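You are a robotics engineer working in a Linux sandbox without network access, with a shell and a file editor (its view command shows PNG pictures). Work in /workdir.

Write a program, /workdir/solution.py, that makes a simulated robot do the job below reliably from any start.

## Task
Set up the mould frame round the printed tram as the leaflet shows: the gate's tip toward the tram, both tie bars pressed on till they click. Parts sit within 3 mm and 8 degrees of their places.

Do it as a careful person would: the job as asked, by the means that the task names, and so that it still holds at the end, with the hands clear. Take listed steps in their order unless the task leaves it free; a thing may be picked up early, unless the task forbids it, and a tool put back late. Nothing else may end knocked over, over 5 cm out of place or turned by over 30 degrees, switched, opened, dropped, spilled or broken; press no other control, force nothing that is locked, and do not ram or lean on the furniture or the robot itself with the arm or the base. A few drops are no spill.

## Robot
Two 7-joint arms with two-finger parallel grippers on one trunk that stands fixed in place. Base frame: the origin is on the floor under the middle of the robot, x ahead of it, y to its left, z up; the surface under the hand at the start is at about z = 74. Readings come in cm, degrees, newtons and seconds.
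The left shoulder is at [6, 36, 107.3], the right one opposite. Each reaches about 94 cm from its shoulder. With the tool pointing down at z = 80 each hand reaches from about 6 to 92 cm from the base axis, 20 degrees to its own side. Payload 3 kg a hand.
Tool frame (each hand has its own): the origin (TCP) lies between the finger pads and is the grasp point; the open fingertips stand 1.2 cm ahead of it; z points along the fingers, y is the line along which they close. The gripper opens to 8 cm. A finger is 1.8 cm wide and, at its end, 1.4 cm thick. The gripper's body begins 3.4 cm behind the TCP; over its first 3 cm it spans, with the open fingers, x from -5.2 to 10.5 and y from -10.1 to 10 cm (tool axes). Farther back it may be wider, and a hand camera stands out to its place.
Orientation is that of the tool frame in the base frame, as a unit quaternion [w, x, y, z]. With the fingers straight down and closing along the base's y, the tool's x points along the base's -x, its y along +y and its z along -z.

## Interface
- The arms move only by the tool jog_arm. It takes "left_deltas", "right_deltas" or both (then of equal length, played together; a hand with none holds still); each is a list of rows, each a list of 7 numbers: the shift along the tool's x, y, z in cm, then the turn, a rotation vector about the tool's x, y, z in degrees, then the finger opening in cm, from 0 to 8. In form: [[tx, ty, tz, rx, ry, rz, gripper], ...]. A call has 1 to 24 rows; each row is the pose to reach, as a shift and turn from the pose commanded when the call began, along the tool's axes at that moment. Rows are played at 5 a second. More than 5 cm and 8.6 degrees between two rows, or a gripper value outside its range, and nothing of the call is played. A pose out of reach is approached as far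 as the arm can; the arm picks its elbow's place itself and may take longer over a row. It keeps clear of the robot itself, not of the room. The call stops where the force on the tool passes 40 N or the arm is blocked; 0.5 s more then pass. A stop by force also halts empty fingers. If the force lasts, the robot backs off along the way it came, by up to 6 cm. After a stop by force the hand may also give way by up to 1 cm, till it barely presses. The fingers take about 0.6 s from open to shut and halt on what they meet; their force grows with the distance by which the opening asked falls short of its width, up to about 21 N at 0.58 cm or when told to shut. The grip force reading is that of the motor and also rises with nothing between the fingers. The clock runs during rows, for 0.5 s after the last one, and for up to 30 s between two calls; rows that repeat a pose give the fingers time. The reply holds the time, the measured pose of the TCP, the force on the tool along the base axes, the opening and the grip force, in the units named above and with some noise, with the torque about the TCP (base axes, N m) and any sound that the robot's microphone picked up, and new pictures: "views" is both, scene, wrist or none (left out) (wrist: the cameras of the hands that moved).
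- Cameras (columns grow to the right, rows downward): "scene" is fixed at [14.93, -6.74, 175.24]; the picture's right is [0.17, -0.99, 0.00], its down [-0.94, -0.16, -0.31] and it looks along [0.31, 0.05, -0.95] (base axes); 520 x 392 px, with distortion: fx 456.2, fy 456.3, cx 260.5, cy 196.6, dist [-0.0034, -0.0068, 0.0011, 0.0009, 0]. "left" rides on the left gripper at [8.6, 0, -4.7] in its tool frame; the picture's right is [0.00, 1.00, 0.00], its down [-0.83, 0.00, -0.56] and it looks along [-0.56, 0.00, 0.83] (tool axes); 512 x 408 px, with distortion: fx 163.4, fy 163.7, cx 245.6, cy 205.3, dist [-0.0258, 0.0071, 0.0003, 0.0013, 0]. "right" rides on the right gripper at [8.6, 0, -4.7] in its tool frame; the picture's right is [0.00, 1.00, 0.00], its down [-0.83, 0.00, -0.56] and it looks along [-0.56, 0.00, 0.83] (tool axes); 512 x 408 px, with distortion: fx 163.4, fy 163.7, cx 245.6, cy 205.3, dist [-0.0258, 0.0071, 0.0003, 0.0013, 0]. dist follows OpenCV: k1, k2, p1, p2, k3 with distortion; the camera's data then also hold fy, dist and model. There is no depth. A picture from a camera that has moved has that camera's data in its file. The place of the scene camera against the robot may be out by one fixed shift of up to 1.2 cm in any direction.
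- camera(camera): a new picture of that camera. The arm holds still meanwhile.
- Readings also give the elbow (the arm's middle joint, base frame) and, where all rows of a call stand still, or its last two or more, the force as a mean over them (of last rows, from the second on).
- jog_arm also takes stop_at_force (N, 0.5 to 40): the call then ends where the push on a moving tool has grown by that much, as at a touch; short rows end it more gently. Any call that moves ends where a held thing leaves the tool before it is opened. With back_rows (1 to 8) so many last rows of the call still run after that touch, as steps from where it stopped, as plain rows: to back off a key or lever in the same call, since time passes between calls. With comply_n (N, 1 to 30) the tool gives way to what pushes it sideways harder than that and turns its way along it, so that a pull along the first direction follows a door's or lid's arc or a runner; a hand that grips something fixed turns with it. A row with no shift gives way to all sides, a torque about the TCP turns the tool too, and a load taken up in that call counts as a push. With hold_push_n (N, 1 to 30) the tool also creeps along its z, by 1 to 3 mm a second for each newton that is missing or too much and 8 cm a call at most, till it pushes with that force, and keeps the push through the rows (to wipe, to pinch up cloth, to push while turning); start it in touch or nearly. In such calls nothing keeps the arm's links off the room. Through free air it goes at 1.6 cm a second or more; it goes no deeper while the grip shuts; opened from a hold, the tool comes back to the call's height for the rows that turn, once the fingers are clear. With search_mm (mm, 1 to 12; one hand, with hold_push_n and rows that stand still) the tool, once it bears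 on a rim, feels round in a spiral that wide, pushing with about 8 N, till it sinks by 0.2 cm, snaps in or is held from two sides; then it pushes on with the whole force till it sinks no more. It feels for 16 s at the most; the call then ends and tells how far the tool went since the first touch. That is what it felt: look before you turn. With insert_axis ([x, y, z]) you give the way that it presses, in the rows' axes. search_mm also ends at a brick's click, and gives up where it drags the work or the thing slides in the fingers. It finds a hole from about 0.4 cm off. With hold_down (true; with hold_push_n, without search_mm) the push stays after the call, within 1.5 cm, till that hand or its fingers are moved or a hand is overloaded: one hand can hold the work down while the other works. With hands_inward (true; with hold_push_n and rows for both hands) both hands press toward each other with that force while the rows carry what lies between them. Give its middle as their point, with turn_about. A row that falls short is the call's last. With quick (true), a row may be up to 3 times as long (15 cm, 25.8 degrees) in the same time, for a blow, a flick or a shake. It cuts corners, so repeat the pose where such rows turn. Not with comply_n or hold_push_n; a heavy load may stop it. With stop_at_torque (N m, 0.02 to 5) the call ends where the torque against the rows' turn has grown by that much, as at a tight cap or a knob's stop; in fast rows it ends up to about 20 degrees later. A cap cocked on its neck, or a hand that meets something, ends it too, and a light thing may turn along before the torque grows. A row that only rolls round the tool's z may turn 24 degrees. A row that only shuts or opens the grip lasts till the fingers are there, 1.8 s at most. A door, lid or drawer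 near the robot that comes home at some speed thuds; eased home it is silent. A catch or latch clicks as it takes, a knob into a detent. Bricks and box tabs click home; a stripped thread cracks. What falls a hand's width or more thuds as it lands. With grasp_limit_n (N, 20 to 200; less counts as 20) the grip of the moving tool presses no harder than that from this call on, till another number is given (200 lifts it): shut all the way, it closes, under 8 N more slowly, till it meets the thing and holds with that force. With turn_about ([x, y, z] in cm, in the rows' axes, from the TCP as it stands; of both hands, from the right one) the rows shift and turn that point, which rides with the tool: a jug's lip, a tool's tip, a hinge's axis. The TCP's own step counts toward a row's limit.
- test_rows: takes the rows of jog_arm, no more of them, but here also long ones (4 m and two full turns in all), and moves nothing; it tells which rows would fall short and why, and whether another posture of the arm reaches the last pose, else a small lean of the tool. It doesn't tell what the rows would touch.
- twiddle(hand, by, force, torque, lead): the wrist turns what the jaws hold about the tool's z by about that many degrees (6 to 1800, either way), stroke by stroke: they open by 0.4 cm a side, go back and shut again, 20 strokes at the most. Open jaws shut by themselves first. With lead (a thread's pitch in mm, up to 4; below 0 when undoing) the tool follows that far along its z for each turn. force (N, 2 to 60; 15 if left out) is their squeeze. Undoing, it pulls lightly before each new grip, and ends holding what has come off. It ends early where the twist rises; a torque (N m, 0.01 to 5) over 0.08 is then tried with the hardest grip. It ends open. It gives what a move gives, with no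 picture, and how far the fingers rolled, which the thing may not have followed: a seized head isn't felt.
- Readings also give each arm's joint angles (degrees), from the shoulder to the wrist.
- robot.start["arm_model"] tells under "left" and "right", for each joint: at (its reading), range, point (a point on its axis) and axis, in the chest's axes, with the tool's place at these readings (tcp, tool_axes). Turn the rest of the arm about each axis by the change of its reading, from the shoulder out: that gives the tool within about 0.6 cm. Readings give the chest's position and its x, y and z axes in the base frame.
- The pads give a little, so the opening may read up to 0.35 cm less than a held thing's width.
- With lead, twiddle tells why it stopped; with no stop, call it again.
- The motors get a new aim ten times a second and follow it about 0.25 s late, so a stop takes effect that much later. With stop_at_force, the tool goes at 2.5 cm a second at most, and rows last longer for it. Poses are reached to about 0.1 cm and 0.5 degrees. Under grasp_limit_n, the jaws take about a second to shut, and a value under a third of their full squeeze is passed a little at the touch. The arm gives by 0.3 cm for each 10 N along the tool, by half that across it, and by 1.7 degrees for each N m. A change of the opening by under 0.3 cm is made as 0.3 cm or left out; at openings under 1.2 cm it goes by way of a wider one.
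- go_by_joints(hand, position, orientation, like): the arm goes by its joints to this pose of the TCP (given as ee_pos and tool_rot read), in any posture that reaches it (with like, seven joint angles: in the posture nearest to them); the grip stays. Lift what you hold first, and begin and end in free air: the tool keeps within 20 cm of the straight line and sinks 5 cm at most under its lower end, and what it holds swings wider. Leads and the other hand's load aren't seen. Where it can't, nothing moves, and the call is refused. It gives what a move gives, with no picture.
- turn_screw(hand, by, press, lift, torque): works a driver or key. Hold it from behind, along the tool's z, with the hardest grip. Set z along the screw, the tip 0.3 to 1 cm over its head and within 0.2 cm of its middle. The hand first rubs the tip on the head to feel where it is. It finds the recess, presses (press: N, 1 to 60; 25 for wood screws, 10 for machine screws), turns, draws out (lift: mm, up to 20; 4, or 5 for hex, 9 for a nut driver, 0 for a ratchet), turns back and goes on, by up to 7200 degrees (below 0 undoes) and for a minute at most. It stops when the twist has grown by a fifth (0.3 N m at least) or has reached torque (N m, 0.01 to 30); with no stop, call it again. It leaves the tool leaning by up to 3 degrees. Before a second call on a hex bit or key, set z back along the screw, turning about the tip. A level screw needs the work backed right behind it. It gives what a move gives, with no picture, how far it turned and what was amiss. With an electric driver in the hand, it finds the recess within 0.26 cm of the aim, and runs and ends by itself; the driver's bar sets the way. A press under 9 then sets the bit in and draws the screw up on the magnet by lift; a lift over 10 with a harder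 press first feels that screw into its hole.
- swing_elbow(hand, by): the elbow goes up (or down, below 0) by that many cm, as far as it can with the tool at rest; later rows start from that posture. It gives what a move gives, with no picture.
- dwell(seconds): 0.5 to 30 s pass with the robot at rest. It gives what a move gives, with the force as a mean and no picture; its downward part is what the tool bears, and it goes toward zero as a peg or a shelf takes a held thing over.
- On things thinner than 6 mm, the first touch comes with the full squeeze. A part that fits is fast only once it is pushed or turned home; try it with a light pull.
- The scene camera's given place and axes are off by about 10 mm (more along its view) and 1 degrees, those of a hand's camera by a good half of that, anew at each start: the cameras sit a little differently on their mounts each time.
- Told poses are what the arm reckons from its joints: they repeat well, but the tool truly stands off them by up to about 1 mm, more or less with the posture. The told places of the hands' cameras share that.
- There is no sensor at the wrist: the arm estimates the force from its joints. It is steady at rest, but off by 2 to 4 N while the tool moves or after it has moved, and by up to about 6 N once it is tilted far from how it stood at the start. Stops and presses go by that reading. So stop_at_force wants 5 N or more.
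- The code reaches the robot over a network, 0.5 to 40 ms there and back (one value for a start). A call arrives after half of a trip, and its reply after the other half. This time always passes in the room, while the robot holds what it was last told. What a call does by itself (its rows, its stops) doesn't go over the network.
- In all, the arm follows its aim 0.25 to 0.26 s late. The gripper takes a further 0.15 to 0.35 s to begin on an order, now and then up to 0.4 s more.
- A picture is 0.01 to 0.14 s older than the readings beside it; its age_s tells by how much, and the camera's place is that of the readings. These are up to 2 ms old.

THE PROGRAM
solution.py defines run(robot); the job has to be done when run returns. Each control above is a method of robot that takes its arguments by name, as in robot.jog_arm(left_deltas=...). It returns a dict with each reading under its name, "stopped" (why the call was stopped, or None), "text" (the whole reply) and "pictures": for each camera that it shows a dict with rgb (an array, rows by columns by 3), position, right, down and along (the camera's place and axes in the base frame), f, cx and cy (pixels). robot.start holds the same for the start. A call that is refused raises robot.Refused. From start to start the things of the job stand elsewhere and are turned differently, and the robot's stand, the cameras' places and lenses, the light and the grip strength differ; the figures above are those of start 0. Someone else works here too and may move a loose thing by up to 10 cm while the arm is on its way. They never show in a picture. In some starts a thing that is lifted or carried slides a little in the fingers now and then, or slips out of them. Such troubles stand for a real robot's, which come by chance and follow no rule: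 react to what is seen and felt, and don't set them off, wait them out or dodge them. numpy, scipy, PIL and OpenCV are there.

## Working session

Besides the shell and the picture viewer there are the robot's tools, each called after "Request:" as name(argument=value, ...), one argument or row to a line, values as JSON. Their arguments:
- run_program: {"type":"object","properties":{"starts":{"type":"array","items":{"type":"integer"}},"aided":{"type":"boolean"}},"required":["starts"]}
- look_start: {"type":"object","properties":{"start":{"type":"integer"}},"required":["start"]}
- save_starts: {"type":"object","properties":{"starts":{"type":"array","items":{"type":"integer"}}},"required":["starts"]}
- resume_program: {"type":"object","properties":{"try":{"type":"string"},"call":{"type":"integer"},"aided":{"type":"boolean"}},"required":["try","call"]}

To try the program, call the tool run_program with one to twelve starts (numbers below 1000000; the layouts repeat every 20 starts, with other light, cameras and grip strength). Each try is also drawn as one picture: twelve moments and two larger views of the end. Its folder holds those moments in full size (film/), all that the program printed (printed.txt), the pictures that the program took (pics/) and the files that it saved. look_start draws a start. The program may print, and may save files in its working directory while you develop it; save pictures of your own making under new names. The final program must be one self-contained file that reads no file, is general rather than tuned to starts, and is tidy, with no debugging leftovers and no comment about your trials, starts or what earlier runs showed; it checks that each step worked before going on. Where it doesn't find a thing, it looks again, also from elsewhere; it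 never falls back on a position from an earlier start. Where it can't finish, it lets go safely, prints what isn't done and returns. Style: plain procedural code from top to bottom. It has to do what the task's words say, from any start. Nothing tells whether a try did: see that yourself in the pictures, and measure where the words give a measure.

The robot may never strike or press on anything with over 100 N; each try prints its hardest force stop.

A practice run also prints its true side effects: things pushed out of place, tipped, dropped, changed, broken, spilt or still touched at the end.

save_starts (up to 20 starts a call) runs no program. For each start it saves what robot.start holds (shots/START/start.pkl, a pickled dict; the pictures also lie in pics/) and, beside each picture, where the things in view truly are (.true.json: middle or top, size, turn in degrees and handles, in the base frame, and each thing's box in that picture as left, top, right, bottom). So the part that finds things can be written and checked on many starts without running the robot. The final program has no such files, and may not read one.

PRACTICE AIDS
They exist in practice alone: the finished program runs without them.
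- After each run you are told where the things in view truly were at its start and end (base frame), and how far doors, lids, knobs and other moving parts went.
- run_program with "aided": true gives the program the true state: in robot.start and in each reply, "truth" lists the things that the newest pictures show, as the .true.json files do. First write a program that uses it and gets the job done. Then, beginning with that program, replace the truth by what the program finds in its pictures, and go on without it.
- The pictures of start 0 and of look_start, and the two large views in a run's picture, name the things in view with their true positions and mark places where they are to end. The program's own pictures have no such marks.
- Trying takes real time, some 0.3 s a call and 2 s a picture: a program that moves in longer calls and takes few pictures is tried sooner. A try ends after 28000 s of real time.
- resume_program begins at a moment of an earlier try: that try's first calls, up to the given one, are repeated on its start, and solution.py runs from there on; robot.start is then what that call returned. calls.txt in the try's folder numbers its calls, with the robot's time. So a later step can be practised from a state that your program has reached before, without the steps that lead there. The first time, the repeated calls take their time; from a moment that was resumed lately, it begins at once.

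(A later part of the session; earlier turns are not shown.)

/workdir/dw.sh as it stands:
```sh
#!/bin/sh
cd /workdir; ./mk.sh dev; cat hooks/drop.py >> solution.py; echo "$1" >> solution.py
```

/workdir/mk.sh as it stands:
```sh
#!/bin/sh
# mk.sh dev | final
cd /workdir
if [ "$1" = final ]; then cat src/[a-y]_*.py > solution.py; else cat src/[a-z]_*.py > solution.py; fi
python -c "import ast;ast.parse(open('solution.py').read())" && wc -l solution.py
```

```bash
cd /workdir && cat src/h_plan.py
```

```text
# ---------------------------------------------------------------- choosing a grasp

GRIPS = {  # heights of the grasp point over the part's foot, its offsets along the part, the turns that look alike
    "bed": ((1.45, 1.9, 2.3), (0, 1.5, 3, 4.5), (0,)),
    "cone": ((1.35, 1.55, 1.75), (0, 0.45), range(0, 360, 15)),
    "tram": ((1.9, 2.2, 2.55), (0, 0.8, 1.6), (0, 180)),
    "gate": ((1.9, 2.2, 2.55), (0,), (0,)),
    "long wall": ((4.55, 5.0), (0, 1, 2), (0, 180)),
    "short wall": ((4.55, 5.0), (0, 0.6, 1), (0, 180)),
    "tie bar": ((1.35, 1.6, 1.9), (0, 1, 2, 3.1), (0, 180)),
}
EDGE_GRIPS = {  # for a flat wall: the tool's leans, and how far from the wall's end the fingertips are, best first
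    "long wall": ((20, -20, 30, 10, -10, 40), (1.9, 0.8)),
    "short wall": ((45, 50, 40), (0.6,)),
}
DETOUR_COST = 2.5


@functools.cache
def grasp_options(kind):
    """The ways to hold a part, cheapest first. Grip is the tool's pose on the part as the fingers come down,
    hold once they are shut: a part that is taken askew turns between them, and must be set down again."""
    heights, offsets, alike = GRIPS[kind]
    skews = (0,) if kind == "cone" or "wall" in kind else (0, 15, -15, 30, -30) + (45, -45) * (kind == "tie bar")
    options = []
    for yaw in sorted({0, 180, *alike, *((90, 270) if kind in ("tram", "gate") else ())}):
        crosswise = kind != "cone" and yaw % 180 > 0
        width = np.ptp(apply(turn("z", -yaw), SHAPES[kind].corners)[:, 1])
        along = {0} if crosswise else {*offsets, *(-x for x in offsets)}
        for offset, height, lean, skew in itertools.product(along, heights, (0, 10, -10, 20, -20, 30, 40), skews):
            spot = shift(-0.99 * (kind == "gate" and crosswise)) @ turn("z", yaw) @ shift(offset, 0, height)
            hold, grip = (spot @ turn("z", angle) @ turn("y", lean) @ DOWN for angle in (0, skew))
            span = (width + (1.8 + 0.03 * abs(lean)) * abs(np.sin(np.radians(skew)))) / np.cos(np.radians(skew))
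            for spare in (1.4, 0.8):
                cost = (2 * abs(offset) / max(*offsets, 0.1) + 2 * (height - heights[0]) + 0.07 * abs(lean)
                        + 0.6 * (spare < 1) + 1.5 * crosswise + 0.04 * abs(skew))
                if span + spare <= 8 and not (skew and crosswise):
                    options.append(SimpleNamespace(cost=cost, grip=grip, hold=hold, width=width, span=span,
                                                   opening=max(span + spare, 1.3), laid=np.eye(4), after=np.eye(4),
                                                   direct=not skew and not (kind == "gate" and crosswise)))
    return sorted(options, key=lambda option: option.cost)


def turns_left(kind, pose):
    """How many quarter turns in the hand it takes to set a part upright. A long one cannot be held by its ends."""
    rest = rest_of(pose)
    return 0 if rest == 0 else 2 if rest == 3 or rest < 3 and SHAPES[kind].radius > 4 else 1


def hand_depths(lean):
    """How far the fingers and the rest of the hand reach below the grasp point when the tool leans."""
    return [-apply(turn("y", lean) @ DOWN, skin)[:, 2].min() for skin in (FINGER_SKIN, BODY_SKIN)]


def grasp_points(corners, face, lean, pitch):
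    """Good grasp points, with their costs, on a part that is taken at a lean and set down pitched about the y axis.
    Corners and face (the smaller of the two that the pads meet) are about the part's centre."""
    cell, tool = 0.05, turn("y", lean) @ DOWN
    reach = np.linalg.norm(corners[:, ::2], axis=1).max() + 1.5
    steps = np.arange(-reach, reach, cell)
    local = np.stack(np.meshgrid(steps, [0], steps, indexing="ij"), -1)[:, 0]
    touched = np.zeros(local.shape[:2], np.float32)
    outline = (apply(inverse(tool), face)[:, ::-2] + reach) / cell
    cv2.fillConvexPoly(touched, cv2.convexHull((outline * 16).astype(np.int32)), cell ** 2, cv2.LINE_8, 4)
    area = cv2.boxFilter(touched, -1, (38, 36), anchor=(14, 18), normalize=False, borderType=cv2.BORDER_CONSTANT)
    points = apply(tool, local)
    cost = (1 + 0.1 * np.linalg.norm(points, axis=-1)) / np.sqrt(np.maximum(area, 1e-4))
    cost[(area < 0.07) | (local[..., 2] > apply(inverse(tool), corners)[:, 2].min() + 3)] = np.inf
    for angle in (0, pitch):
        fingers, body = hand_depths(lean + angle)
        height = apply(turn("y", angle), points)[..., 2] - apply(turn("y", angle), corners)[:, 2].min()
        cost[(height < fingers + 0.11) | (height < body + 0.35)] = np.inf
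    chosen = []
    while len(chosen) < 6 and cost.min() < np.inf:
        best = np.unravel_index(cost.argmin(), cost.shape)
        chosen.append((cost[best], points[best]))
        cost[np.linalg.norm(points - points[best], axis=-1) < 0.15 * reach] = np.inf
    return chosen


def edge_options(kind, rest):
    """The ways to hold a flat wall by its top and foot so that it can be handed over: the hand takes it
    near one end and leans outward, which leaves the middle of the top free for the other hand.
    Each suits the one hand that has its camera toward the robot when it holds the wall upright."""
    leans, insets = EDGE_GRIPS[kind]
    for lean, inset, yaw, depth, spare in itertools.product(leans, insets, (0, 180), (0.6, 0.3, -0.11), (1.4, 0.8)):
        lying = turn("z", yaw) @ RESTS[rest] @ shift(*-SHAPES[kind].middle)
        tool = turn("y", lean) @ DOWN
        tips = apply(tool, FINGER_SKIN)
        x, _, z = tips[tips[:, 2].argmin()]
        grip = inverse(lying) @ shift(np.sign(lean) * (SHAPES[kind].high[0] - inset) - x, 0, -0.2 - depth - z) @ tool
        cost = 0.15 * leans.index(lean) + 0.4 * insets.index(inset) + 0.5 * (0.6 - depth) + 0.6 * (spare < 1)
        yield SimpleNamespace(cost=cost, grip=grip, hold=grip, width=WALL, span=WALL, opening=WALL + spare,
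                              laid=shift(z=0.2 + max(depth, 0)) @ lying, after=lying, direct=True,
                              hands=["right" if grip[2, 1] > 0 else "left"])


@functools.cache
def turn_options(kind, rest):
    """The ways to hold a part that is not upright, cheapest first. Laid is its pose as it is set down again:
    turned nearer to upright (a squat part drops the last degrees by itself) or, failing that, as it lay."""
    shape, wall, options = SHAPES[kind], "wall" in kind, []
    if wall and rest > 2:  # a wall on its end or its top is pushed over instead
        return options
    for yaw in (0, 90, 180, 270):
        lying = turn("z", yaw) @ RESTS[rest] @ shift(*-shape.middle)
        corners = apply(lying, shape.corners)
        width = np.ptp(corners[:, 1])
        face = min((corners[side * corners[:, 1] > width / 2 - 0.03] for side in (1, -1)),
                   key=lambda face: np.ptp(face[:, ::2], axis=0).prod())
        for pitch in (0, 90, -90, 80, -80, 70, -70) if width < 7 else ():
            after, short = turn("y", 90 * np.sign(pitch)) @ lying, -abs(pitch) % 90
            points = apply(after, shape.corners) - apply(after, shape.skin.mean(0))
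            foot = points[points[:, 2] < points[:, 2].min() + 0.1]
            tipping = np.degrees(np.arctan2(np.ptp(foot[:, 0]), np.ptp(points[:, 2])))
            stands = (foot[:, :2].min(0) < 0).all() and (foot[:, :2].max(0) > 0).all() and short < 0.6 * tipping
            if pitch and (wall or not stands or turns_left(kind, after) >= turns_left(kind, lying)):
                continue
            laid = shift(z=-apply(turn("y", pitch), corners)[:, 2].min()) @ turn("y", pitch) @ lying
            for lean in range(max(-50, -50 - pitch), min(81, 81 - pitch), 10):
                for cost, point in grasp_points(corners, face, lean, pitch):
                    grip = inverse(lying) @ shift(*point) @ turn("y", lean) @ DOWN
                    cost += 0.06 * short + 3e-4 * (lean ** 2 + (lean + pitch) ** 2)
                    options += [SimpleNamespace(cost=cost + 0.6 * (spare < 1), grip=grip, hold=grip, width=width, span=width,
                                                opening=width + spare, laid=laid, after=after, pitch=pitch,
                                                direct=False, hands=SIDE)
                                for spare in (1.4, 0.8)]
    least = min(option.cost for option in options if option.pitch or wall)
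    for option in options:
        option.cost += (0 if option.pitch else 3.5 if wall else 5) - least
    options += edge_options(kind, rest) if wall else []
    return sorted(options, key=lambda option: option.cost)


def reach_cost(hand, tool):
    """How awkward a pose of the tool is for an arm, the more so where it has failed before."""
    return posture_cost(hand, tool) + 3 * sum(apart(tool, pose) < 1.2 and gap(tool, pose)[1] < 13 for pose in job.failed)


def release_opening(option):
    return max(option.width + 0.7, 1.3)


def sight_cost(kind, pose, grip):
    """How much of a part the base would hide from the camera of the hand that holds it."""
    eye = apply(pose @ grip, np.array([8.6, 0, -4.7]))
    return 1.5 * hidden(apply(shift(z=0.7) @ pose, SHAPES[kind].corners[::3]), eye, job.things[:1]).mean()


def best_goal(kind, hand, option, goals, room, limit):
    """The cheapest of the goals at which a part held so can be set down, with its cost."""
    best = limit, None
    for cost, goal in sorted(((posture_cost(hand, goal @ option.grip), goal) for goal in goals), key=lambda c: c[0]):
        if cost < best[0]:
            cost += 0.2 * crowding(room, goal @ option.grip, release_opening(option))
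        if cost < best[0]:
            cost += sight_cost(kind, goal, option.grip)
        if cost < best[0]:
            best = cost, goal
    return best


def plan_turn(part, room, limit):
    """The best hand and grasp for a part that is not upright, if one costs less than the limit."""
    best, pose = None, resting(part)
    pose = shift(z=max(-heights_of(make_thing(part.kind, pose)).min(), 0)) @ pose
    for option in turn_options(part.kind, rest_of(pose)):
        if option.cost >= limit:
            break
        tool = pose @ option.grip
        cost, hand = min((option.cost + reach_cost(hand, tool), hand) for hand in option.hands)
        if cost < limit and (cost := cost + crowding(room, tool, option.opening)) < limit:
            limit = cost
            best = SimpleNamespace(**{**vars(option), "cost": cost}, part=part, hand=hand, start=tool, goal=None)
    return best


def plan_grasp(part, place, room, limit, holder=None):
    """The best hand and grasp for a part, which may be in a holder's hand, if one costs less than the limit.
    Its goal is None where the part must first be set down in the open or, if it is a wall, handed over."""
    if rest_of(part.pose):
        return plan_turn(part, room, limit)
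    goals = [job.things[0].pose @ place @ turn("z", angle) for angle in GRIPS[part.kind][2]]
    hands, room_at_part = ([other_hand(holder.hand)], make_room([holder])) if holder else (SIDE, room)
    detour = np.inf if "wall" in part.kind else DETOUR_COST
    best, pose = None, resting(part)
    for option in grasp_options(part.kind):
        least = option.cost + (0 if option.direct else detour)
        if least >= limit:
            continue
        tool = pose @ option.grip
        costs = {hand: reach_cost(hand, tool) for hand in hands}
        if least + min(costs.values()) >= limit:
            continue
        extra = crowding(room_at_part, tool, option.opening)
        if least + min(costs.values()) + extra >= limit:
            continue
        extra += sight_cost(part.kind, part.pose, option.grip)
        if not option.direct:
            extra += 10 * np.mean(room[0][cells_under(make_thing(part.kind, tool @ inverse(option.hold)))] > 0)
        for hand in hands:
            cost = option.cost + costs[hand] + extra
            if cost < limit:
                onward, goal = best_goal(part.kind, hand, option, goals * option.direct, room,
                                         min(detour, limit - cost + 0.01))
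                if cost + onward < limit:
                    limit = cost + onward
                    best = SimpleNamespace(**{**vars(option), "cost": limit}, part=part, hand=hand, start=tool, goal=goal)
    return best


def plan_takeover(load, place):
    """Where to hold a wall upright in the air: the hand that holds it, as an obstacle, and the other hand's grasp."""
    tool, room, best = inverse(load.in_hand), make_room(job.things), (20, None, None)
    for y, swing in itertools.product((0, -8, 8), (0, 15, -15)):
        yaw = -120 * SIDE[load.hand] + swing - bearing(tool[:3, 2])
        wall = make_thing(load.part.kind, shift(42, y, TABLE + 20) @ turn("z", yaw))
        holder = SimpleNamespace(**vars(make_thing("hand", wall.pose @ tool)), hand=load.hand)
        cost = 0.03 * abs(swing) + 0.1 * abs(y) + 3 * crowding(room, shift(z=-2) @ holder.pose, 8)
        plan = plan_grasp(wall, place, room, best[0] - cost, holder)
        best = (cost + plan.cost, holder, plan) if plan else best
    check(best[2], "the other hand cannot take it over")
    return best[1:]


def on_table(point):
    """Whether a point lies on the mat or close by it."""
    return any(job.mat[map_cells(point + offset)] for offset in rect(-2.5, 2.5, -2.5, 2.5, 0))


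def free_steps(part, place, room):
    """Straight slides that bring a part to where it lies on the table and can be grasped, best first."""
    outline, free = apply(part.pose, SHAPES[part.kind].skin), []
    fallen = make_thing(part.kind, levelled(part, rest=(1 if part.pose[2, 1] > 0 else 2) if "wall" in part.kind else None))
    fallen.pose = shift(z=-heights_of(fallen).min()) @ fallen.pose
    for way in lathe(0, 0, (1, 0)):
        least = np.inf
        for distance in np.arange(0, 22.1, 0.5):
            touching = np.count_nonzero(room[0][map_cells(outline + way * distance)] > outline[:, 2] - TABLE + 0.25)
            least = min(least, touching)
            if touching > 1.3 * least or not on_table(centre(part) + way * distance):
                break
            free += [way * distance] * (distance in (1, 2, 3.5, 5, 7, 9.5, 12, 15, 18, 22))
    steps, bound = [], 14
    for step in sorted(free, key=np.linalg.norm):
        moved = make_thing(part.kind, shift(*step) @ fallen.pose)
        cost = 0.25 * np.linalg.norm(step) + 0.06 * gap(part.pose, moved.pose)[1]
        if not room[-2][cells_under(moved)].any() and (plan := plan_grasp(moved, place, room, min(bound - cost, 6))):
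            steps.append((cost + plan.cost, step))
            bound = min(bound, cost + plan.cost + 5)
    return sorted(steps, key=lambda step: step[0])


def closed_fingers(yaw, lean, height):
    """The pose of the tool with the tips of its closed fingers at a height over the table."""
    tool = turn("z", yaw) @ turn("y", lean) @ DOWN
    return shift(z=TABLE + height - apply(tool, FINGER_SKIN)[:, 2].min()) @ tool


def pushing_poses(part, way):
    """Poses of the closed fingers at the side of a part, from which they push it along a way, with their costs."""
    skin, middle = apply(part.pose, SHAPES[part.kind].skin), centre(part)
    if part.kind == "gate" and rest_of(part.pose) == 0:
        skin, middle = skin[abs(SHAPES["gate"].skin[:, 0]) < 0.9], part.pose[:3, 3]
    faces = ConvexHull(skin[:, :2] - middle[:2]).equations
    face = faces[np.argmax(faces[:, :2] @ way[:2] / faces[:, 2])]
    inward, slant = np.r_[-face[:2], 0], -face[:2] @ way[:2]
    contact = middle + way * face[2] / slant
    distances = np.hypot(*(skin - contact)[:, :2].T)
    low, top = np.percentile(skin[distances < distances.min() + 0.5, 2] - TABLE, (0, 100))
    for lean, yaw in itertools.product((0, 15, -15, 30, 45), range(0, 360, 15)) if slant > 0.8 else ():
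        tool = closed_fingers(bearing(inward) + yaw, lean, max(low, 0) + min(0.4, 0.3 * (top - low)))
        tips = apply(tool, FINGER_SKIN)
        tips = tips[tips[:, 2] < TABLE + top + 0.1]
        leading = tips[tips @ inward > (tips @ inward).max() - 0.04].mean(0)
        cost = 8 * (1 - slant) + 0.05 * abs(lean) + 0.5 * (yaw % 90 > 0) + 3 * max(leading[2] - TABLE - low - 0.8, 0)
        yield cost, shift(*(contact - leading - 0.35 * inward)[:2]) @ tool, 0


def dragging_poses(wall):
    """Poses of the closed fingers just over a lying wall, where it is near the table, with their costs
    and how far the fingers may have to go down to press on it."""
    end, top = SHAPES[wall.kind].high[0] - 1.3, heights_of(wall).max()
    for x, z, yaw, lean in itertools.product((0, end, -end), (WALL / 2, 1.1, WALL - 1.1), range(0, 360, 30), (0, 20, 35)):
        point = apply(wall.pose, np.array([x, 0, z]))
        if abs(wall.pose[2, 1]) > 0.75 and point[2] < TABLE + 1.1:
            cost = 1.5 + 0.1 * np.linalg.norm(point - centre(wall)) + point[2] - TABLE + 0.03 * lean
            yield cost, shift(*point[:2]) @ closed_fingers(yaw, lean, top + 0.3), top


def plan_push(part, place, room, limit):
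    """The best way to slide a part with the closed fingers to where it can be grasped."""
    best, beside_part = SimpleNamespace(cost=limit, hand=None), make_room([part])
    drags = list(dragging_poses(part)) if "wall" in part.kind else []
    for step_cost, step in free_steps(part, place, room):
        for cost, start, drop in [*pushing_poses(part, unit(step)), *drags] if step_cost < best.cost else ():
            if cost + step_cost >= best.cost:
                continue
            slide = step + 0.35 * unit(step)
            poses = [shift(*slide * share) @ shift(z=-drop) @ start for share in (1, 0, 0.5, 0.25, 0.75, 0.1, 0.4, 0.6, 0.9)]
            posture, hand = min((max(reach_cost(hand, start), posture_cost(hand, poses[0])), hand) for hand in SIDE)
            cost, tight = cost + step_cost + posture, 0
            for pose in poses:
                if cost + tight < best.cost:
                    tight = max(tight, crowding(room, pose, 0))
            if cost + tight < best.cost and crowding(beside_part, start, 0) < np.inf:
                best = SimpleNamespace(cost=cost + tight, part=part, hand=hand, start=start, slide=slide, drop=drop)
    return best if best.hand else None


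def open_spot(load, place, room):
    """A pose on the bare mat to which a held part can be taken, and from which it can be taken further.
    Returns it with the pose in which the part then comes to rest."""
    free = cv2.distanceTransform((job.mat & (room[1] == 0)).astype(np.uint8), cv2.DIST_L2, 5)[::20, ::20] * CELL
    kind, spots = load.part.kind, []
    sunk = apply(load.after, SHAPES[kind].corners)[:, 2].min()
    for cell, yaw in itertools.product(np.argsort(-free, axis=None)[:60], range(0, 360, 30)):
        spot = shift(*MAP_CORNER + np.array(np.unravel_index(cell, free.shape)) * 20 * CELL, TABLE) @ turn("z", yaw)
        spots.append((posture_cost(load.hand, spot @ load.laid @ load.hold) - 0.2 * free.flat[cell], spot))
    best = np.inf, None, None
    for cost, spot in sorted(spots, key=lambda option: option[0]):
        pose, after = spot @ load.laid, spot @ shift(z=-sunk) @ load.after
        if cost < best[0] and not room[-1][cells_under(make_thing(kind, pose))].any():
            cost += crowding(room, pose @ load.hold, load.opening)
            if cost < best[0]:
                plan = plan_grasp(make_thing(kind, after), place, room, min(best[0] - cost, DETOUR_COST))
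                best = min(best, (cost + (plan.cost if plan else 8), pose, after), key=lambda option: option[0])
    check(best[0] < np.inf, "there is no room to set it down")
    return best[1:]


PLACES = {  # where the parts go, in the frame's axes
    "bed": [shift(0, 0, PLATE)],
    "cone": [shift(u, v, PLATE + BED) for u, v in BED_STUDS],
    "tram": [shift(TRAM_POCKET, 0, PLATE + POCKET)],
    "gate": [shift(GATE_POCKET, 0, PLATE + POCKET)],
    "long wall": [shift(0, side * LONG_SLOT, PLATE) for side in (1, -1)],
    "short wall": [shift(side * SHORT_SLOT, 0, PLATE) @ turn("z", 90) for side in (1, -1)],
    "tie bar": [shift(side * SHORT_SLOT, 0, POST) @ turn("z", 90) for side in (1, -1)],
}
```

```bash
cd /workdir && cat src/k_pick.py; cat ev.py
```

```text
# ---------------------------------------------------------------- handling a loose part

def come_down(part, hand, tool, opening):
    """Brings the fingers down beside a part, checking on the way that it lies as was thought.
    Tool is the pose to reach, in the part's axes. Returns the pictures taken on the way."""
    job.focus = centre(part)[:2]
    views = [side_view(hand, part)] if "wall" in part.kind else []
    travel(hand, raised(resting(part) @ tool, 7), opening)
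    before, views = part.pose, views + [take_view(hand)]
    score = refit(part, views)
    if "wall" not in part.kind and rest_of(part.pose) == 0:
        for rival in find(part.kind, views, besides(part), job.focus, 4, 1):
            if rival.score > score + 0.1:
                part.pose = rival.pose
                raise Setback("it lies otherwise than it seemed to")
    check(score > FAINT and apart(before, part.pose) < 0.8, "it is not where it was seen")
    goal = resting(part) @ tool
    move(hand, raised(goal, 7))
    lower(hand, goal)
    if heights_of(part).max() < 0.8:  # a thin part is taken right at the table
        creep(hand, shift(z=-0.5) @ goal, 5, 0.15)
        jog(hand, [shift(z=0.04) @ job.aim[hand]] * 2)
    return views


def grip(plan):
    """Shuts the fingers on a part, and notes how it then sits in the hand."""
    part, hand = plan.part, plan.hand
    views = come_down(part, hand, plan.grip, plan.opening) + [take_view(hand)]
    before = part.pose
    check(refit(part, views) > FAINT and apart(before, part.pose) < 0.4, "it is not between the fingers")
    width = set_opening(hand, 0)
    if not plan.width - 0.3 < width < plan.span + 0.2:
        set_opening(hand, plan.opening)
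        raise Setback("the fingers did not shut on it")
    if width > 0.6 * plan.width + 0.4 * plan.span:
        plan.hold = plan.grip
    offset = to_row(inverse(tool_pose(hand)) @ (part.pose if plan.goal is not None else resting(part)) @ plan.grip)
    plan.in_hand = from_row(offset * [1, 0, 1, 0, 1, 0]) @ inverse(plan.hold)


def release(opening):
    hand, job.load = job.load.hand, None
    set_opening(hand, opening)
    move(hand, raised(tool_pose(hand), 7), 2.0)


def pick(plan):
    """Grips a part and lifts it, unless it is stuck."""
    grip(plan)
    job.things, job.load, job.taken = besides(plan.part), plan, plan.part
    if creep(plan.hand, raised(job.aim[plan.hand], 3), 18) > 0.5:
        release(plan.opening)
        raise Setback("it is stuck")


def hand_over(load, place):
    """Holds a wall that was picked up flat upright in the air, where the other hand takes it by its top.
    Returns the new load."""
    giver, taker, others = load.hand, other_hand(load.hand), job.things
    holder, plan = plan_takeover(load, place)
    wall, level = plan.part, shift(*holder.pose[:3, 3]) @ turn("z", heading(giver, holder.pose)[0]) @ DOWN
    travel(giver, level, 0, level[2, 3] - TABLE)
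    move(giver, holder.pose)
    view = take_view(giver)
    wall.pose, _ = fit(wall, [view], [], (0.1, 0.05, 0.1, 0.3, 4, 0.3), (10, 8, 6, 4, 3, 2), view.tool)
    job.things = [*others, holder]
    try:
        far_side = -90 * np.sign(load.grip[1, 2])
        views = [side_view(taker, wall, far_side + way * np.array([30, 55, 80])) for way in (-1, 1)]
        check(refit(wall, views, 5) > FAINT, "the other hand does not see it")
        plan = plan_grasp(wall, place, make_room(others), 20, holder)
        check(plan, "the other hand cannot take it over")
        grip(plan)
    except Setback:
        travel(taker, parking(taker), 8.0, 24)
        move(giver, level)
        raise
    finally:
        job.things = others
    job.load = plan
    set_opening(giver, 6.6)
    move(giver, job.aim[giver] @ shift(z=-10), 2.0)
    travel(giver, parking(giver), 8.0, 24)
    return plan


def push(plan):
    """Slides a part with the closed fingers, from its side or by pressing on it."""
    part, hand = plan.part, plan.hand
    come_down(part, hand, inverse(resting(part)) @ plan.start, 0)
    job.things, job.focus, job.taken = besides(part), job.focus + plan.slide[:2] / 2, part
    if plan.drop:
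        creep(hand, shift(z=-plan.drop - 0.2) @ job.aim[hand], 5, 0.3)
        jog(hand, [shift(z=-7 * GIVE) @ job.aim[hand]] * 2)
    short = creep(hand, shift(*plan.slide) @ job.aim[hand], 12)
    creep(hand, shift(*-0.5 * unit(plan.slide) * (not plan.drop)) @ raised(job.aim[hand], 0.5))
    check(short < 1, "it does not slide")


def set_down(place):
    """Sets the held part down in the open, or a wall back where it stood."""
    load = job.load
    if "wall" in load.part.kind and load.part.pose[2, 2] > 0.999 and heights_of(load.part).min() < 1:
        spot = after = load.part.pose
    else:
        spot, after = open_spot(load, place, make_room(job.things))
    tool = spot @ inverse(load.in_hand)
    travel(load.hand, shift(z=2.5) @ tool, 0, 6)
    creep(load.hand, shift(z=-0.3) @ tool, 6)
    job.left = make_thing(load.part.kind, after)
    job.focus = centre(job.left)[:2]
    release(load.opening)


# ---------------------------------------------------------------- putting a part in its place

ENTRY = {  # the height over its place at which a part can first meet the frame
    "bed": STUD - PLATE, "cone": 0.6, "tram": 0.5, "gate": 0.5,
    "long wall": STUD - PLATE, "short wall": STUD - PLATE, "tie bar": STUD - POST,
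}


def seen_place(view, kind, place, others):
    """Where a view shows a place to be: by the base, and for the parts that go on the bed, by the bed."""
    base = make_thing("base", job.base[view.hand])
    base.pose, _ = fit(base, [view], others[1:], (0.15, 0.15, 0.1, 0.2, 0.2, 0.3), (4, 3, 2, 1.5))
    if kind not in ("cone", "tram", "gate"):
        return upright(base.pose @ place)
    bed = make_thing("bed", base.pose @ PLACES["bed"][0])
    rest = [base] + [thing for thing in others[1:] if thing.kind != "bed"]
    bed.pose, _ = fit(bed, [view], rest, (0.1, 0.1, 0.05, 0.1, 0.1, 0.3), (3, 2, 1.5))
    return upright(bed.pose @ inverse(PLACES["bed"][0]) @ place)


def seen_in_hand(view, load):
    """Where a view shows the held part to be, which may have slid down between the fingers."""
    def judged(drop, spread):
        trial = make_thing(load.part.kind, shift(z=-drop) @ expected)
        trial.pose, support = fit(trial, [view], job.things, spread, (4, 3, 2, 1.5), view.tool)
        return trial.pose, support * np.sqrt(max(colour_match(trial, [view], job.things), 0))

    expected = view.tool @ load.in_hand
    best, merit = judged(0, (0.04, 0.05, 0.05, 0.2, 0.3, 0.4))
    merit = max(merit + 0.05, 0.4)
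    for drop in (0.25, 0.5, 0.75) if "wall" not in load.part.kind else ():
        pose, score = judged(drop, (0.005, 0.05, 0.3, 0.2, 0.1, 0.4))
        if score > merit and expected[2, 3] - pose[2, 3] > 0.1:
            best, merit = pose, score
    return best


def line_up(load, place):
    """Brings the held part to just over its place, by sight. Returns the tool's pose for the part in its place."""
    hand, kind = load.hand, load.part.kind
    target = job.base[hand] @ place
    travel(hand, shift(z=max(ENTRY[kind] + 2, 5)) @ target @ inverse(load.in_hand), 0, 10)
    for _ in range(2):
        view = take_view(hand)
        held = make_thing(kind, seen_in_hand(view, load))
        load.in_hand = inverse(view.tool) @ held.pose
        goal = seen_place(view, kind, place, job.things + [held]) @ inverse(load.in_hand)
        move(hand, shift(z=job.aim[hand][2, 3] - goal[2, 3]) @ goal)
        creep(hand, shift(z=ENTRY[kind] + 0.5) @ goal)
    return goal


def seat(load, goal):
    """Lowers the held part till it bears on something, feeling for its place where it catches early."""
    hand, wall = load.hand, "wall" in load.part.kind
    home = 1.2 if wall else 0.3  # a wall's slide in the fingers does not show
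    if wall and creep(hand, shift(z=POST - PLATE - 0.2) @ goal) < 0.4:
        for along in (0.15, -0.15, 0):
            jog(hand, [shift(z=POST - PLATE - 0.2) @ goal @ shift(along)] * 2)
    if creep(hand, shift(z=-0.15) @ goal) > home + 0.15:
        bear_down(hand, 10, [job.aim[hand]] * 5, search_mm=2.5, insert_axis=(-goal[2, :3]).tolist())
    elif not job.reply["stopped"]:
        creep(hand, shift(z=-1.3) @ goal, 6, 0.15)
    height = tool_pose(hand)[2, 3] - goal[2, 3]
    if not -1 < height < home:
        creep(hand, shift(z=ENTRY[load.part.kind] + 0.5) @ goal)
        raise Setback("it does not go in")


def press_home(hand, part):
    """Presses on the middle of a tie bar with the closed fingertips. Returns whether it clicked."""
    top = part.pose @ shift(z=SHAPES[part.kind].high[2] + 1.2)
    tool = min((top @ turn("z", angle) @ DOWN for angle in (0, 180)),
               key=lambda pose: posture_cost(hand, pose) + 0.01 * gap(pose, job.aim[hand])[1])
    job.opening[hand] = 0
    move(hand, shift(z=3) @ tool)
    creep(hand, shift(z=-0.2) @ tool)
    for force in (25, 30):
        if not job.clicked:
            bear_down(hand, force, [job.aim[hand]] * 12)
    move(hand, shift(z=7) @ tool, 2.0)
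    return job.clicked


def in_place(part, view):
    """Whether a view shows a part sitting in its place."""
    others = besides(part)
    part.pose = seen_place(view, part.kind, part.place, others + [part])
    pose, support = fit(part, [view], others, (0.2, 0.2, 0.1, 2, 2, 2 * (part.kind != "cone")), (4, 3, 2, 1.5))
    distance, angle = gap(part.pose, pose)
    return support > 0.55 and distance < 0.3 and angle < 6


def put_in(load):
    """Puts the held part in its place, lets go and checks that it sits there."""
    hand, part = load.hand, load.part
    place = inverse(job.things[0].pose) @ load.goal
    goal = line_up(load, place)
    job.focus, job.clicked = goal[:2, 3], False
    seat(load, goal)
    part.pose = goal @ load.in_hand
    release(release_opening(load))
    part.place = place
    job.things.append(part)
    if part.kind == "tie bar":
        seated = job.clicked or press_home(hand, part)
    else:
        seated = "wall" not in part.kind and in_place(part, take_view(hand)) or any(
            in_place(part, side_view(hand, part, angles)) for angles in ((90, 60, 120, -90), (-90, -60, -120, 45)))
    if not seated:
        job.things = besides(part)
        raise Setback("it does not sit in its place")


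"""events of runs"""
import sys,glob,re,pickle,numpy as np
for d in sorted(sum([glob.glob('/workdir/runs/%s*'%a) for a in sys.argv[1:]],[])):
    L=open(d+'/log.txt').read().split('\n'); out=[]; kind=''
    for l in L:
        n=l.split(' ')[0]
        m=re.search(r'CHOOSE (\w+)',l)
        if m:
            kind=m.group(1)
            if 'RELAY' in l: out.append(n+' relay '+kind)
            if 'TURN' in l: out.append(n+' turn '+kind+' '+l.split('TURN ')[1].split(' ')[0])
            if 'PUSH' in l: out.append(n+' push '+kind)
        if 'PRINT' in l and 'set up' not in l: out.append(n+' '+l.split('PRINT ')[1])
        if 'search=' in l: out.append(n+' search '+kind+('' if 'it sank' in l else '!'))
        if '40 N' in l: out.append(n+' FORCE')
        if 'SLID' in l: out.append(n+' slid '+kind)
        if 'IN_PLACE' in l and 'False' in l: out.append(n+' notseen '+kind)
        if ' DROP ' in l: out.append(n+' DROP')
        if 'thud' in l: out.append(n+' thud')
    _,TR=pickle.load(open(d+'/fits.pkl','rb')); cz=''
    for n in sorted(TR,reverse=True):
        c=[t['centre'][2] for t in TR[n] if t.get('name')=='locating cone']
        if len(c)==3: cz='cones@v%d/%d %s'%(n,max(TR),c); break
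    if TR:
        last={}
        for n in sorted(TR):
            for name in {t['name'] for t in TR[n]}: last[name]=[t for t in TR[n] if t['name']==name]
        cz+=''.join(' TILT %s %s'%(k,t['tilt']) for k,ts in last.items() for t in ts if t.get('tilt',0)>5)
    print(d.split('/')[-1],'DONE' if any('set up' in l for l in L) else 'FAILED',cz,'; '.join(out))
```

```bash
cd /workdir && cp -r src src_old30 && ./mk.sh dev
```

```text
1996 solution.py
```

Request:
run_program(
  starts=[72,73,74,76],
  aided=true,
)

```text
start 72: the program ran to its end; ended at 680 s after 433 calls; force stops 0; side effects: none; picture: runs/031_start72/film.png
truly, at the start (base frame, cm): parting bed middle [59.8, -2.4, 75.1], turned -66.0 degrees; printed tram middle [36.4, 0.8, 75.1], turned 167.0 degrees; pouring gate middle [37.6, -19.4, 74.9], turned 22.0 degrees; locating cone middle [38.4, 11.3, 74.8], turned 81.0 degrees; locating cone middle [60.8, -20.3, 74.8], turned 159.0 degrees; locating cone middle [47.9, -23.2, 74.8], turned -125.0 degrees; long mould wall middle [47.3, 26.0, 77.3], turned -78.0 degrees; long mould wall middle [42.8, 25.0, 77.3], turned -78.0 degrees; short mould wall middle [38.3, 24.0, 77.3], turned -78.0 degrees; short mould wall middle [33.8, 23.0, 77.3], turned -78.0 degrees; tie bar middle [63.1, 30.8, 74.6], turned 94.0 degrees; tie bar middle [39.1, -8.1, 74.6], turned 106.0 degrees; mould leaflet middle [77.1, 5.0, 87.3], turned -90.0 degrees; green plug middle [50.2, 45.7, 74.7], turned -90.0 degrees; slotted block middle [40.5, 24.5, 74.9], turned -78.0 degrees; green plug middle [50.2, 52.3, 74.7], turned -90.0 degrees
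truly, at the end (base frame, cm): parting bed middle [47.8, 5.0, 76.3], turned -90.0 degrees; printed tram middle [47.8, 5.6, 77.4], turned 90.0 degrees; pouring gate middle [47.8, 0.9, 77.2], turned -90.0 degrees; locating cone middle [49.7, 2.2, 77.6], turned 118.0 degrees; locating cone middle [46.0, 9.7, 77.6], turned -170.0 degrees; locating cone middle [49.6, 9.7, 77.6], turned -137.0 degrees; long mould wall middle [44.7, 5.0, 77.7], turned -90.0 degrees; long mould wall middle [50.9, 5.1, 77.7], turned -90.0 degrees; short mould wall middle [47.8, 12.3, 77.7], turned 0.0 degrees; short mould wall middle [47.8, -2.2, 77.7], turned 0.0 degrees; tie bar middle [47.8, 12.2, 81.1], turned -90.0 degrees; tie bar middle [47.8, -2.2, 81.1], turned 90.0 degrees; yellow lead middle [38.5, 64.0, 74.3]; green lead middle [38.6, 49.0, 74.3]; filter chassis middle [46.8, -52.0, 75.0], turned -90.0 degrees; yellow plug middle [50.1, 60.7, 74.7], turned -90.0 degrees
tie bar: it slipped out of the fingers
The mould frame is set up.

start 73: the program ran to its end; ended at 601 s after 407 calls; force stops 0; side effects: none; picture: runs/031_start73/film.png
truly, at the start (base frame, cm): parting bed middle [63.4, -26.3, 75.1], turned 24.0 degrees; printed tram middle [48.6, 0.3, 75.1], turned -170.0 degrees; pouring gate middle [40.1, -13.5, 74.9], turned 104.0 degrees; locating cone middle [66.1, -17.3, 74.8], turned -110.0 degrees; locating cone middle [48.7, -12.1, 74.8], turned -27.0 degrees; locating cone middle [54.1, -13.0, 74.8], turned 125.0 degrees; long mould wall middle [61.5, 25.8, 77.3], turned -81.0 degrees; long mould wall middle [56.9, 25.1, 77.3], turned -81.0 degrees; short mould wall middle [52.4, 24.4, 77.3], turned -81.0 degrees; short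 mould wall middle [47.8, 23.7, 77.3], turned -81.0 degrees; tie bar middle [68.2, 10.2, 74.6], turned -143.0 degrees; tie bar middle [39.2, 28.0, 74.6], turned -129.0 degrees; slotted block middle [54.6, 24.7, 74.9], turned -81.0 degrees; mould leaflet middle [86.7, -4.6, 87.3], turned -79.0 degrees; dust filter middle [56.8, -35.5, 75.0], turned 90.0 degrees; filter housing middle [66.8, -41.5, 76.0], turned -95.0 degrees
truly, at the end (base frame, cm): parting bed middle [57.8, 0.0, 76.3], turned -90.0 degrees; printed tram middle [57.8, 0.6, 77.4], turned -90.0 degrees; locating cone middle [59.6, 4.7, 77.6], turned -78.0 degrees; long mould wall middle [54.7, 0.0, 77.7], turned -90.0 degrees; long mould wall middle [60.9, 0.0, 77.7], turned -90.0 degrees; short mould wall middle [57.8, 7.3, 77.7], turned 0.0 degrees; short mould wall middle [57.8, -7.2, 77.7], turned -180.0 degrees; tie bar middle [57.8, 7.3, 81.1], turned 90.0 degrees; tie bar middle [57.8, -7.2, 81.1], turned -90.0 degrees; filter fan middle [49.8, -42.0, 75.0], turned -78.0 degrees; filter chassis middle [56.8, -57.0, 75.0], turned -90.0 degrees
The mould frame is set up.

start 74: the program ran to its end; ended at 580 s after 398 calls; force stops 1, the hardest at 40 N; side effects: none; picture: runs/031_start74/film.png
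truly, at the start (base frame, cm): parting bed middle [56.0, -11.1, 75.1], turned 90.0 degrees; printed tram middle [34.4, 8.9, 75.1], turned -24.0 degrees; pouring gate middle [45.9, 3.7, 74.9], turned -119.0 degrees; locating cone middle [43.3, -4.3, 74.8], turned 162.0 degrees; locating cone middle [66.0, 0.4, 74.8], turned 131.0 degrees; locating cone middle [37.1, -2.6, 74.8], turned -55.0 degrees; long mould wall middle [54.1, 34.7, 77.3], turned -61.0 degrees; long mould wall middle [50.1, 32.5, 77.3], turned -61.0 degrees; short mould wall middle [46.0, 30.3, 77.3], turned -61.0 degrees; short mould wall middle [42.0, 28.1, 77.3], turned -61.0 degrees; tie bar middle [41.2, 15.1, 74.6], turned 18.0 degrees; tie bar middle [61.6, 29.4, 74.6], turned -18.0 degrees; dust filter middle [51.8, -25.5, 75.0], turned 90.0 degrees; filter housing middle [61.8, -31.5, 76.0], turned -95.0 degrees; filter fan middle [44.8, -32.0, 75.0], turned -78.0 degrees; slotted block middle [48.0, 31.4, 74.9], turned -61.0 degrees
truly, at the end (base frame, cm): parting bed middle [52.8, 10.0, 76.3], turned -90.0 degrees; printed tram middle [52.7, 10.6, 77.4], turned -90.0 degrees; pouring gate middle [52.8, 5.9, 77.2], turned -89.0 degrees; locating cone middle [54.7, 7.2, 77.6], turned 104.0 degrees; locating cone middle [54.5, 14.7, 77.6], turned 89.0 degrees; long mould wall middle [49.6, 10.0, 77.7], turned -90.0 degrees; long mould wall middle [55.9, 10.0, 77.7], turned -90.0 degrees; short mould wall middle [52.8, 17.2, 77.7], turned 0.0 degrees; short mould wall middle [52.8, 2.8, 77.7], turned 0.0 degrees; tie bar middle [52.8, 17.3, 81.1], turned 90.0 degrees; tie bar middle [52.8, 2.8, 81.1], turned 90.0 degrees; filter chassis middle [51.8, -47.0, 75.0], turned -90.0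 degrees; green plug middle [55.2, 50.7, 74.7], turned -90.0 degrees
The mould frame is set up.

start 76: the program ran to its end; ended at 594 s after 398 calls; force stops 0; side effects: none; picture: runs/031_start76/film.png
truly, at the start (base frame, cm): parting bed middle [61.2, -18.8, 75.1], turned 112.0 degrees; printed tram middle [47.6, -11.1, 75.1], turned 0.0 degrees; pouring gate middle [61.9, 0.1, 74.9], turned 159.0 degrees; locating cone middle [45.9, -22.5, 74.8], turned 124.0 degrees; locating cone middle [66.4, 8.1, 74.8], turned 60.0 degrees; locating cone middle [38.5, -17.8, 74.8], turned 74.0 degrees; long mould wall middle [48.5, 30.2, 77.3], turned -72.0 degrees; long mould wall middle [44.1, 28.8, 77.3], turned -72.0 degrees; short mould wall middle [39.7, 27.3, 77.3], turned -72.0 degrees; short mould wall middle [35.3, 25.9, 77.3], turned -72.0 degrees; tie bar middle [62.5, 24.5, 74.6], turned -148.0 degrees; tie bar middle [43.7, 0.0, 74.6], turned 129.0 degrees; slotted block middle [41.9, 28.0, 74.9], turned -72.0 degrees; dust filter middle [51.8, -30.5, 75.0], turned 90.0 degrees; green plug middle [55.2, 45.7, 74.7], turned -90.0 degrees; green lead middle [43.6, 49.0, 74.3]
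truly, at the end (base frame, cm): parting bed middle [52.8, 5.0, 76.3], turned -90.0 degrees; printed tram middle [52.9, 5.7, 77.4], turned -90.0 degrees; pouring gate middle [52.8, 1.0, 77.2], turned -90.0 degrees; locating cone middle [51.0, 9.7, 77.6], turned 152.0 degrees; locating cone middle [54.7, 2.2, 77.6], turned -11.0 degrees; locating cone middle [54.6, 9.7, 77.6], turned 88.0 degrees; long mould wall middle [49.6, 5.0, 77.7], turned -90.0 degrees; long mould wall middle [55.9, 5.0, 77.7], turned -90.0 degrees; short mould wall middle [52.8, -2.3, 77.7], turned 0.0 degrees; short mould wall middle [52.8, 12.2, 77.7], turned 0.0 degrees; tie bar middle [52.8, -2.2, 81.1], turned -90.0 degrees; tie bar middle [52.8, 12.2, 81.1], turned 90.0 degrees; yellow lead middle [43.6, 64.0, 74.3]; green lead middle [43.6, 49.0, 74.3]; filter chassis middle [51.8, -52.0, 75.0], turned -90.0 degrees; red lead middle [43.5, 79.0, 74.3]
cone: the fingers did not shut on it
The mould frame is set up.
```

```bash
cd /workdir && python ev.py 031; grep -n -B12 -A8 "40 N" runs/031_start74/log.txt | cut -c1-260; echo ------; grep -n -B12 -A12 "did not shut" runs/031_start76/log.txt | cut -c1-240
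```

```text
031_start72 DONE cones@v103/103 [77.6, 77.6, 77.6] TILT yellow plug 90 TILT green plug 90 #54 relay bed; #130 search cone; #201 search tram; #226 search gate; #362 search tie; #370 relay tie; #380 tie bar: it slipped out of the fingers
031_start73 DONE cones@v94/94 [77.6, 77.6, 77.6] TILT green plug 90 #284 search short; #343 relay tie
031_start74 DONE cones@v94/94 [77.6, 77.6, 77.6] TILT green plug 90 TILT yellow plug 90 #131 search cone; #179 relay gate; #231 search gate; #386 FORCE; #387 search tie
031_start76 DONE cones@v94/94 [77.6, 77.6, 77.6] TILT green plug 90 #119 cone: the fingers did not shut on it; #312 search short; #387 search tie
345-#374 creep<lower jog l stop_a=8 (40.21 18.02 75.48|107.9 t10.1) miss [0.03 0.04 0.01] F [-0.1 -1.2  0.7] w3.19  
346-#375 refit<grip fit145 tie bar v92 (41.15 14.98 74.09|107.9 t0.4) d [ 0.02 -0.05 -0.03 -0.08 -0.02  0.03] s0.95
347-#375 refit<grip fit146 tie bar v92 (41.15 14.98 74.09|107.9 t0.4) d [-0.   -0.    0.01  0.06  0.05 -0.02] s0.97
348-#375 grip<pick REFIT tie bar 0.84 
349-#376 set_opening<grip jog l  (40.22 18.02 75.47|107.9 t10.0) miss [0.04 0.04 0.  ] F [-0.1 -1.3  0.7] w1.73  
350-#377 creep<pick jog l stop_a=18 (40.18 18.01 78.41|107.8 t10.0) miss [-0.    0.03 -0.06] F [-0.2 -0.9  0.3] w1.73  
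351-#380 line_up<put_in HAND fit147 tie bar v93 H0 0.95 [0.02 0.   0.  ] H1 0.95 [0.04 0.04 0.02] 
352-#380 seen_place<line_up fit148 base v93 (52.76 9.86 73.99|-90.1 t0.1) d [ 0.01  0.   -0.01  0.01 -0.12 -0.02] s0.93
353-#382 creep<line_up jog l stop_a=8 (49.60 17.16 83.06|179.8 t10.3) miss [ 0.01  0.06 -0.02] F [ 0.8 -0.4  0.7] w1.73  
354-#383 line_up<put_in HAND fit149 tie bar v94 H0 0.88 [ 0.   -0.    0.01] H1 0.91 [ 0.04 -0.03  0.01] 
355-#383 seen_place<line_up fit150 base v94 (52.76 9.85 73.98|-90.1 t0.1) d [ 0.01 -0.01 -0.02  0.01 -0.09 -0.02] s0.92
356-#385 creep<line_up jog l stop_a=8 (49.59 17.16 83.07|179.8 t10.3) miss [-0.    0.07  0.01] F [ 0.8 -0.4  0.8] w1.73  
357:#386 creep<seat jog l stop_a=8 (49.57 17.13 82.42|179.8 t10.3) miss [-0.02  0.04  0.73] F [ 0.3 -1.  -0.5] w1.73 the force on the tool passed its limit at 40 N (the readings are from after the stop); the commanded pose is n 
358-#387 bear_down<seat jog l hold_p=10 search=2.5 (49.49 17.13 81.89|-179.8 t12.0) miss [-0.08  0.   -0.53] F [ 1.5 -0.2  1.9] w1.73 it sank and bears again, or is held from two sides; the commanded pose is now the measured one ['the left tool went since the 
359-#388 set_opening<release jog l  (49.49 17.13 81.89|-179.8 t12.0) miss [0. 0. 0.] F [ 1.1 -0.6  1.3] w2.53  
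360-#391 creep<press_home jog l stop_a=8 (52.76 17.01 83.07|180.0 t0.1) miss [-0.   -0.08  0.34] F [0.6 0.2 1.5] w0.00 TOUCH 
361-#392 bear_down<press_home jog l hold_p=25 (52.80 17.05 82.93|-179.9 t0.0) miss [ 0.04  0.04 -0.14] F [-7.2  3.8 25.8] w0.00  ['heard: snap']
362-#393 bear_down<press_home jog l  (52.80 17.05 82.94|180.0 t0.1) miss [0.   0.   0.01] F [-0.9  0.5  6.6] w0.00  
363-#398 run<run PRINT The mould frame is set up.
------
77-#107 fill<run UNTANGLE l [ -9. -42. -29. 148. -20.  72. -25.] 
78-#107 fill<run UNTANGLE r [ 37.  33.  10. 106.  -8.  41. -40.] 
79-#114 refit<come_down fit39 cone v34 (66.41 8.14 73.95|4.6 t0.2) d [-0.   -0.01 -0.01  0.02 -0.03  0.  ] s1.00
80-#114 refit<come_down fit40 cone v34 (66.41 8.14 73.94|4.6 t0.3) d [ 0.01 -0.   -0.01  0.03 -0.05  0.  ] s1.00
81-#114 come_down<grip REFIT cone 1.00 
82-#114 come_down<grip FIND cone (66.39 8.13 73.97|3.1 t0.1)1.00 
83-#116 creep<lower jog l stop_a=8 (66.45 8.16 75.31|-175.5 t0.1) miss [0.04 0.02 0.02] F [-2.4  1.2 -0.5] w2.74  
84-#117 refit<grip fit41 cone v35 (66.42 8.14 73.93|4.6 t0.3) d [ 0.01  0.   -0.01  0.02 -0.03  0.  ] s0.56
85-#117 refit<grip fit42 cone v35 (66.43 8.14 73.93|4.6 t0.4) d [ 0.01  0.   -0.01  0.03 -0.05  0.  ] s0.56
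86-#117 grip<pick REFIT cone 0.13 
87-#118 set_opening<grip jog l  (66.46 8.16 75.32|-175.5 t0.1) miss [0.05 0.02 0.03] F [-2.4  1.  -0.6] w0.00  
88-#119 set_opening<grip jog l  (66.46 8.16 75.32|-175.5 t0.1) miss [0.05 0.02 0.03] F [-2.2  0.9 -0.6] w2.81  
89:#119 fill<run PRINT cone: the fingers did not shut on it
90-#119 look_again<fill UNTANGLE l [24. 48.  1. 97. -2. 35. 30.] 
91-#126 refit<look_again fit43 gate v38 (60.94 0.54 73.94|159.5 t0.1) d [-0.04  0.03  0.05 -0.04 -0.01  1.32] s0.84
92-#126 refit<look_again fit44 gate v38 (60.94 0.55 73.97|159.2 t0.1) d [ 0.    0.02  0.02 -0.   -0.03 -0.27] s0.89
93-#126 look_again<fill REFIT gate 0.89 
94-#126 refit<look_again fit45 cone v38 (66.45 8.31 73.93|4.6 t0.4) d [ 0.03  0.16 -0.    0.   -0.    0.  ] s0.03
95-#126 refit<look_again fit46 cone v38 (66.46 8.31 73.93|4.6 t0.4) d [ 0.  0. -0.  0. -0.  0.] s0.03
96-#126 look_again<fill REFIT cone 0.00 
97-#126 locate<look_again FIND cone (59.92 5.63 74.03|0.0 t0.0)0.86 
98-#135 locate<look_again FIND_LYING L0 v39+4 cone (59.89 5.62 74.85) rest0 tilt 0 s1.00 TRUE [59.9, 5.6, 74.8] tilt 0 4s
99-#135 fill<run CHOOSE cone (38.40 -17.87 73.93|1.1 t0.0) right cost 0.6 grip (0.00 0.00 1.55|-105.0 t0.0) open 2.8  
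100-#135 fill<run UNTANGLE l [ 49.  32. -18. 112.  15.  38.  72.] 
101-#135 fill<run UNTANGLE r [-14. -40. -25. 148. -17.  70. -27.] 
```

```bash
cd /workdir && ./dw.sh "_SKIP=('long wall','short wall'); _DROP={'bed':1,'cone':3,'tram':1,'gate':1,'tie bar':2}; _ROWS=(1,14)"
```

```text
1996 solution.py
```

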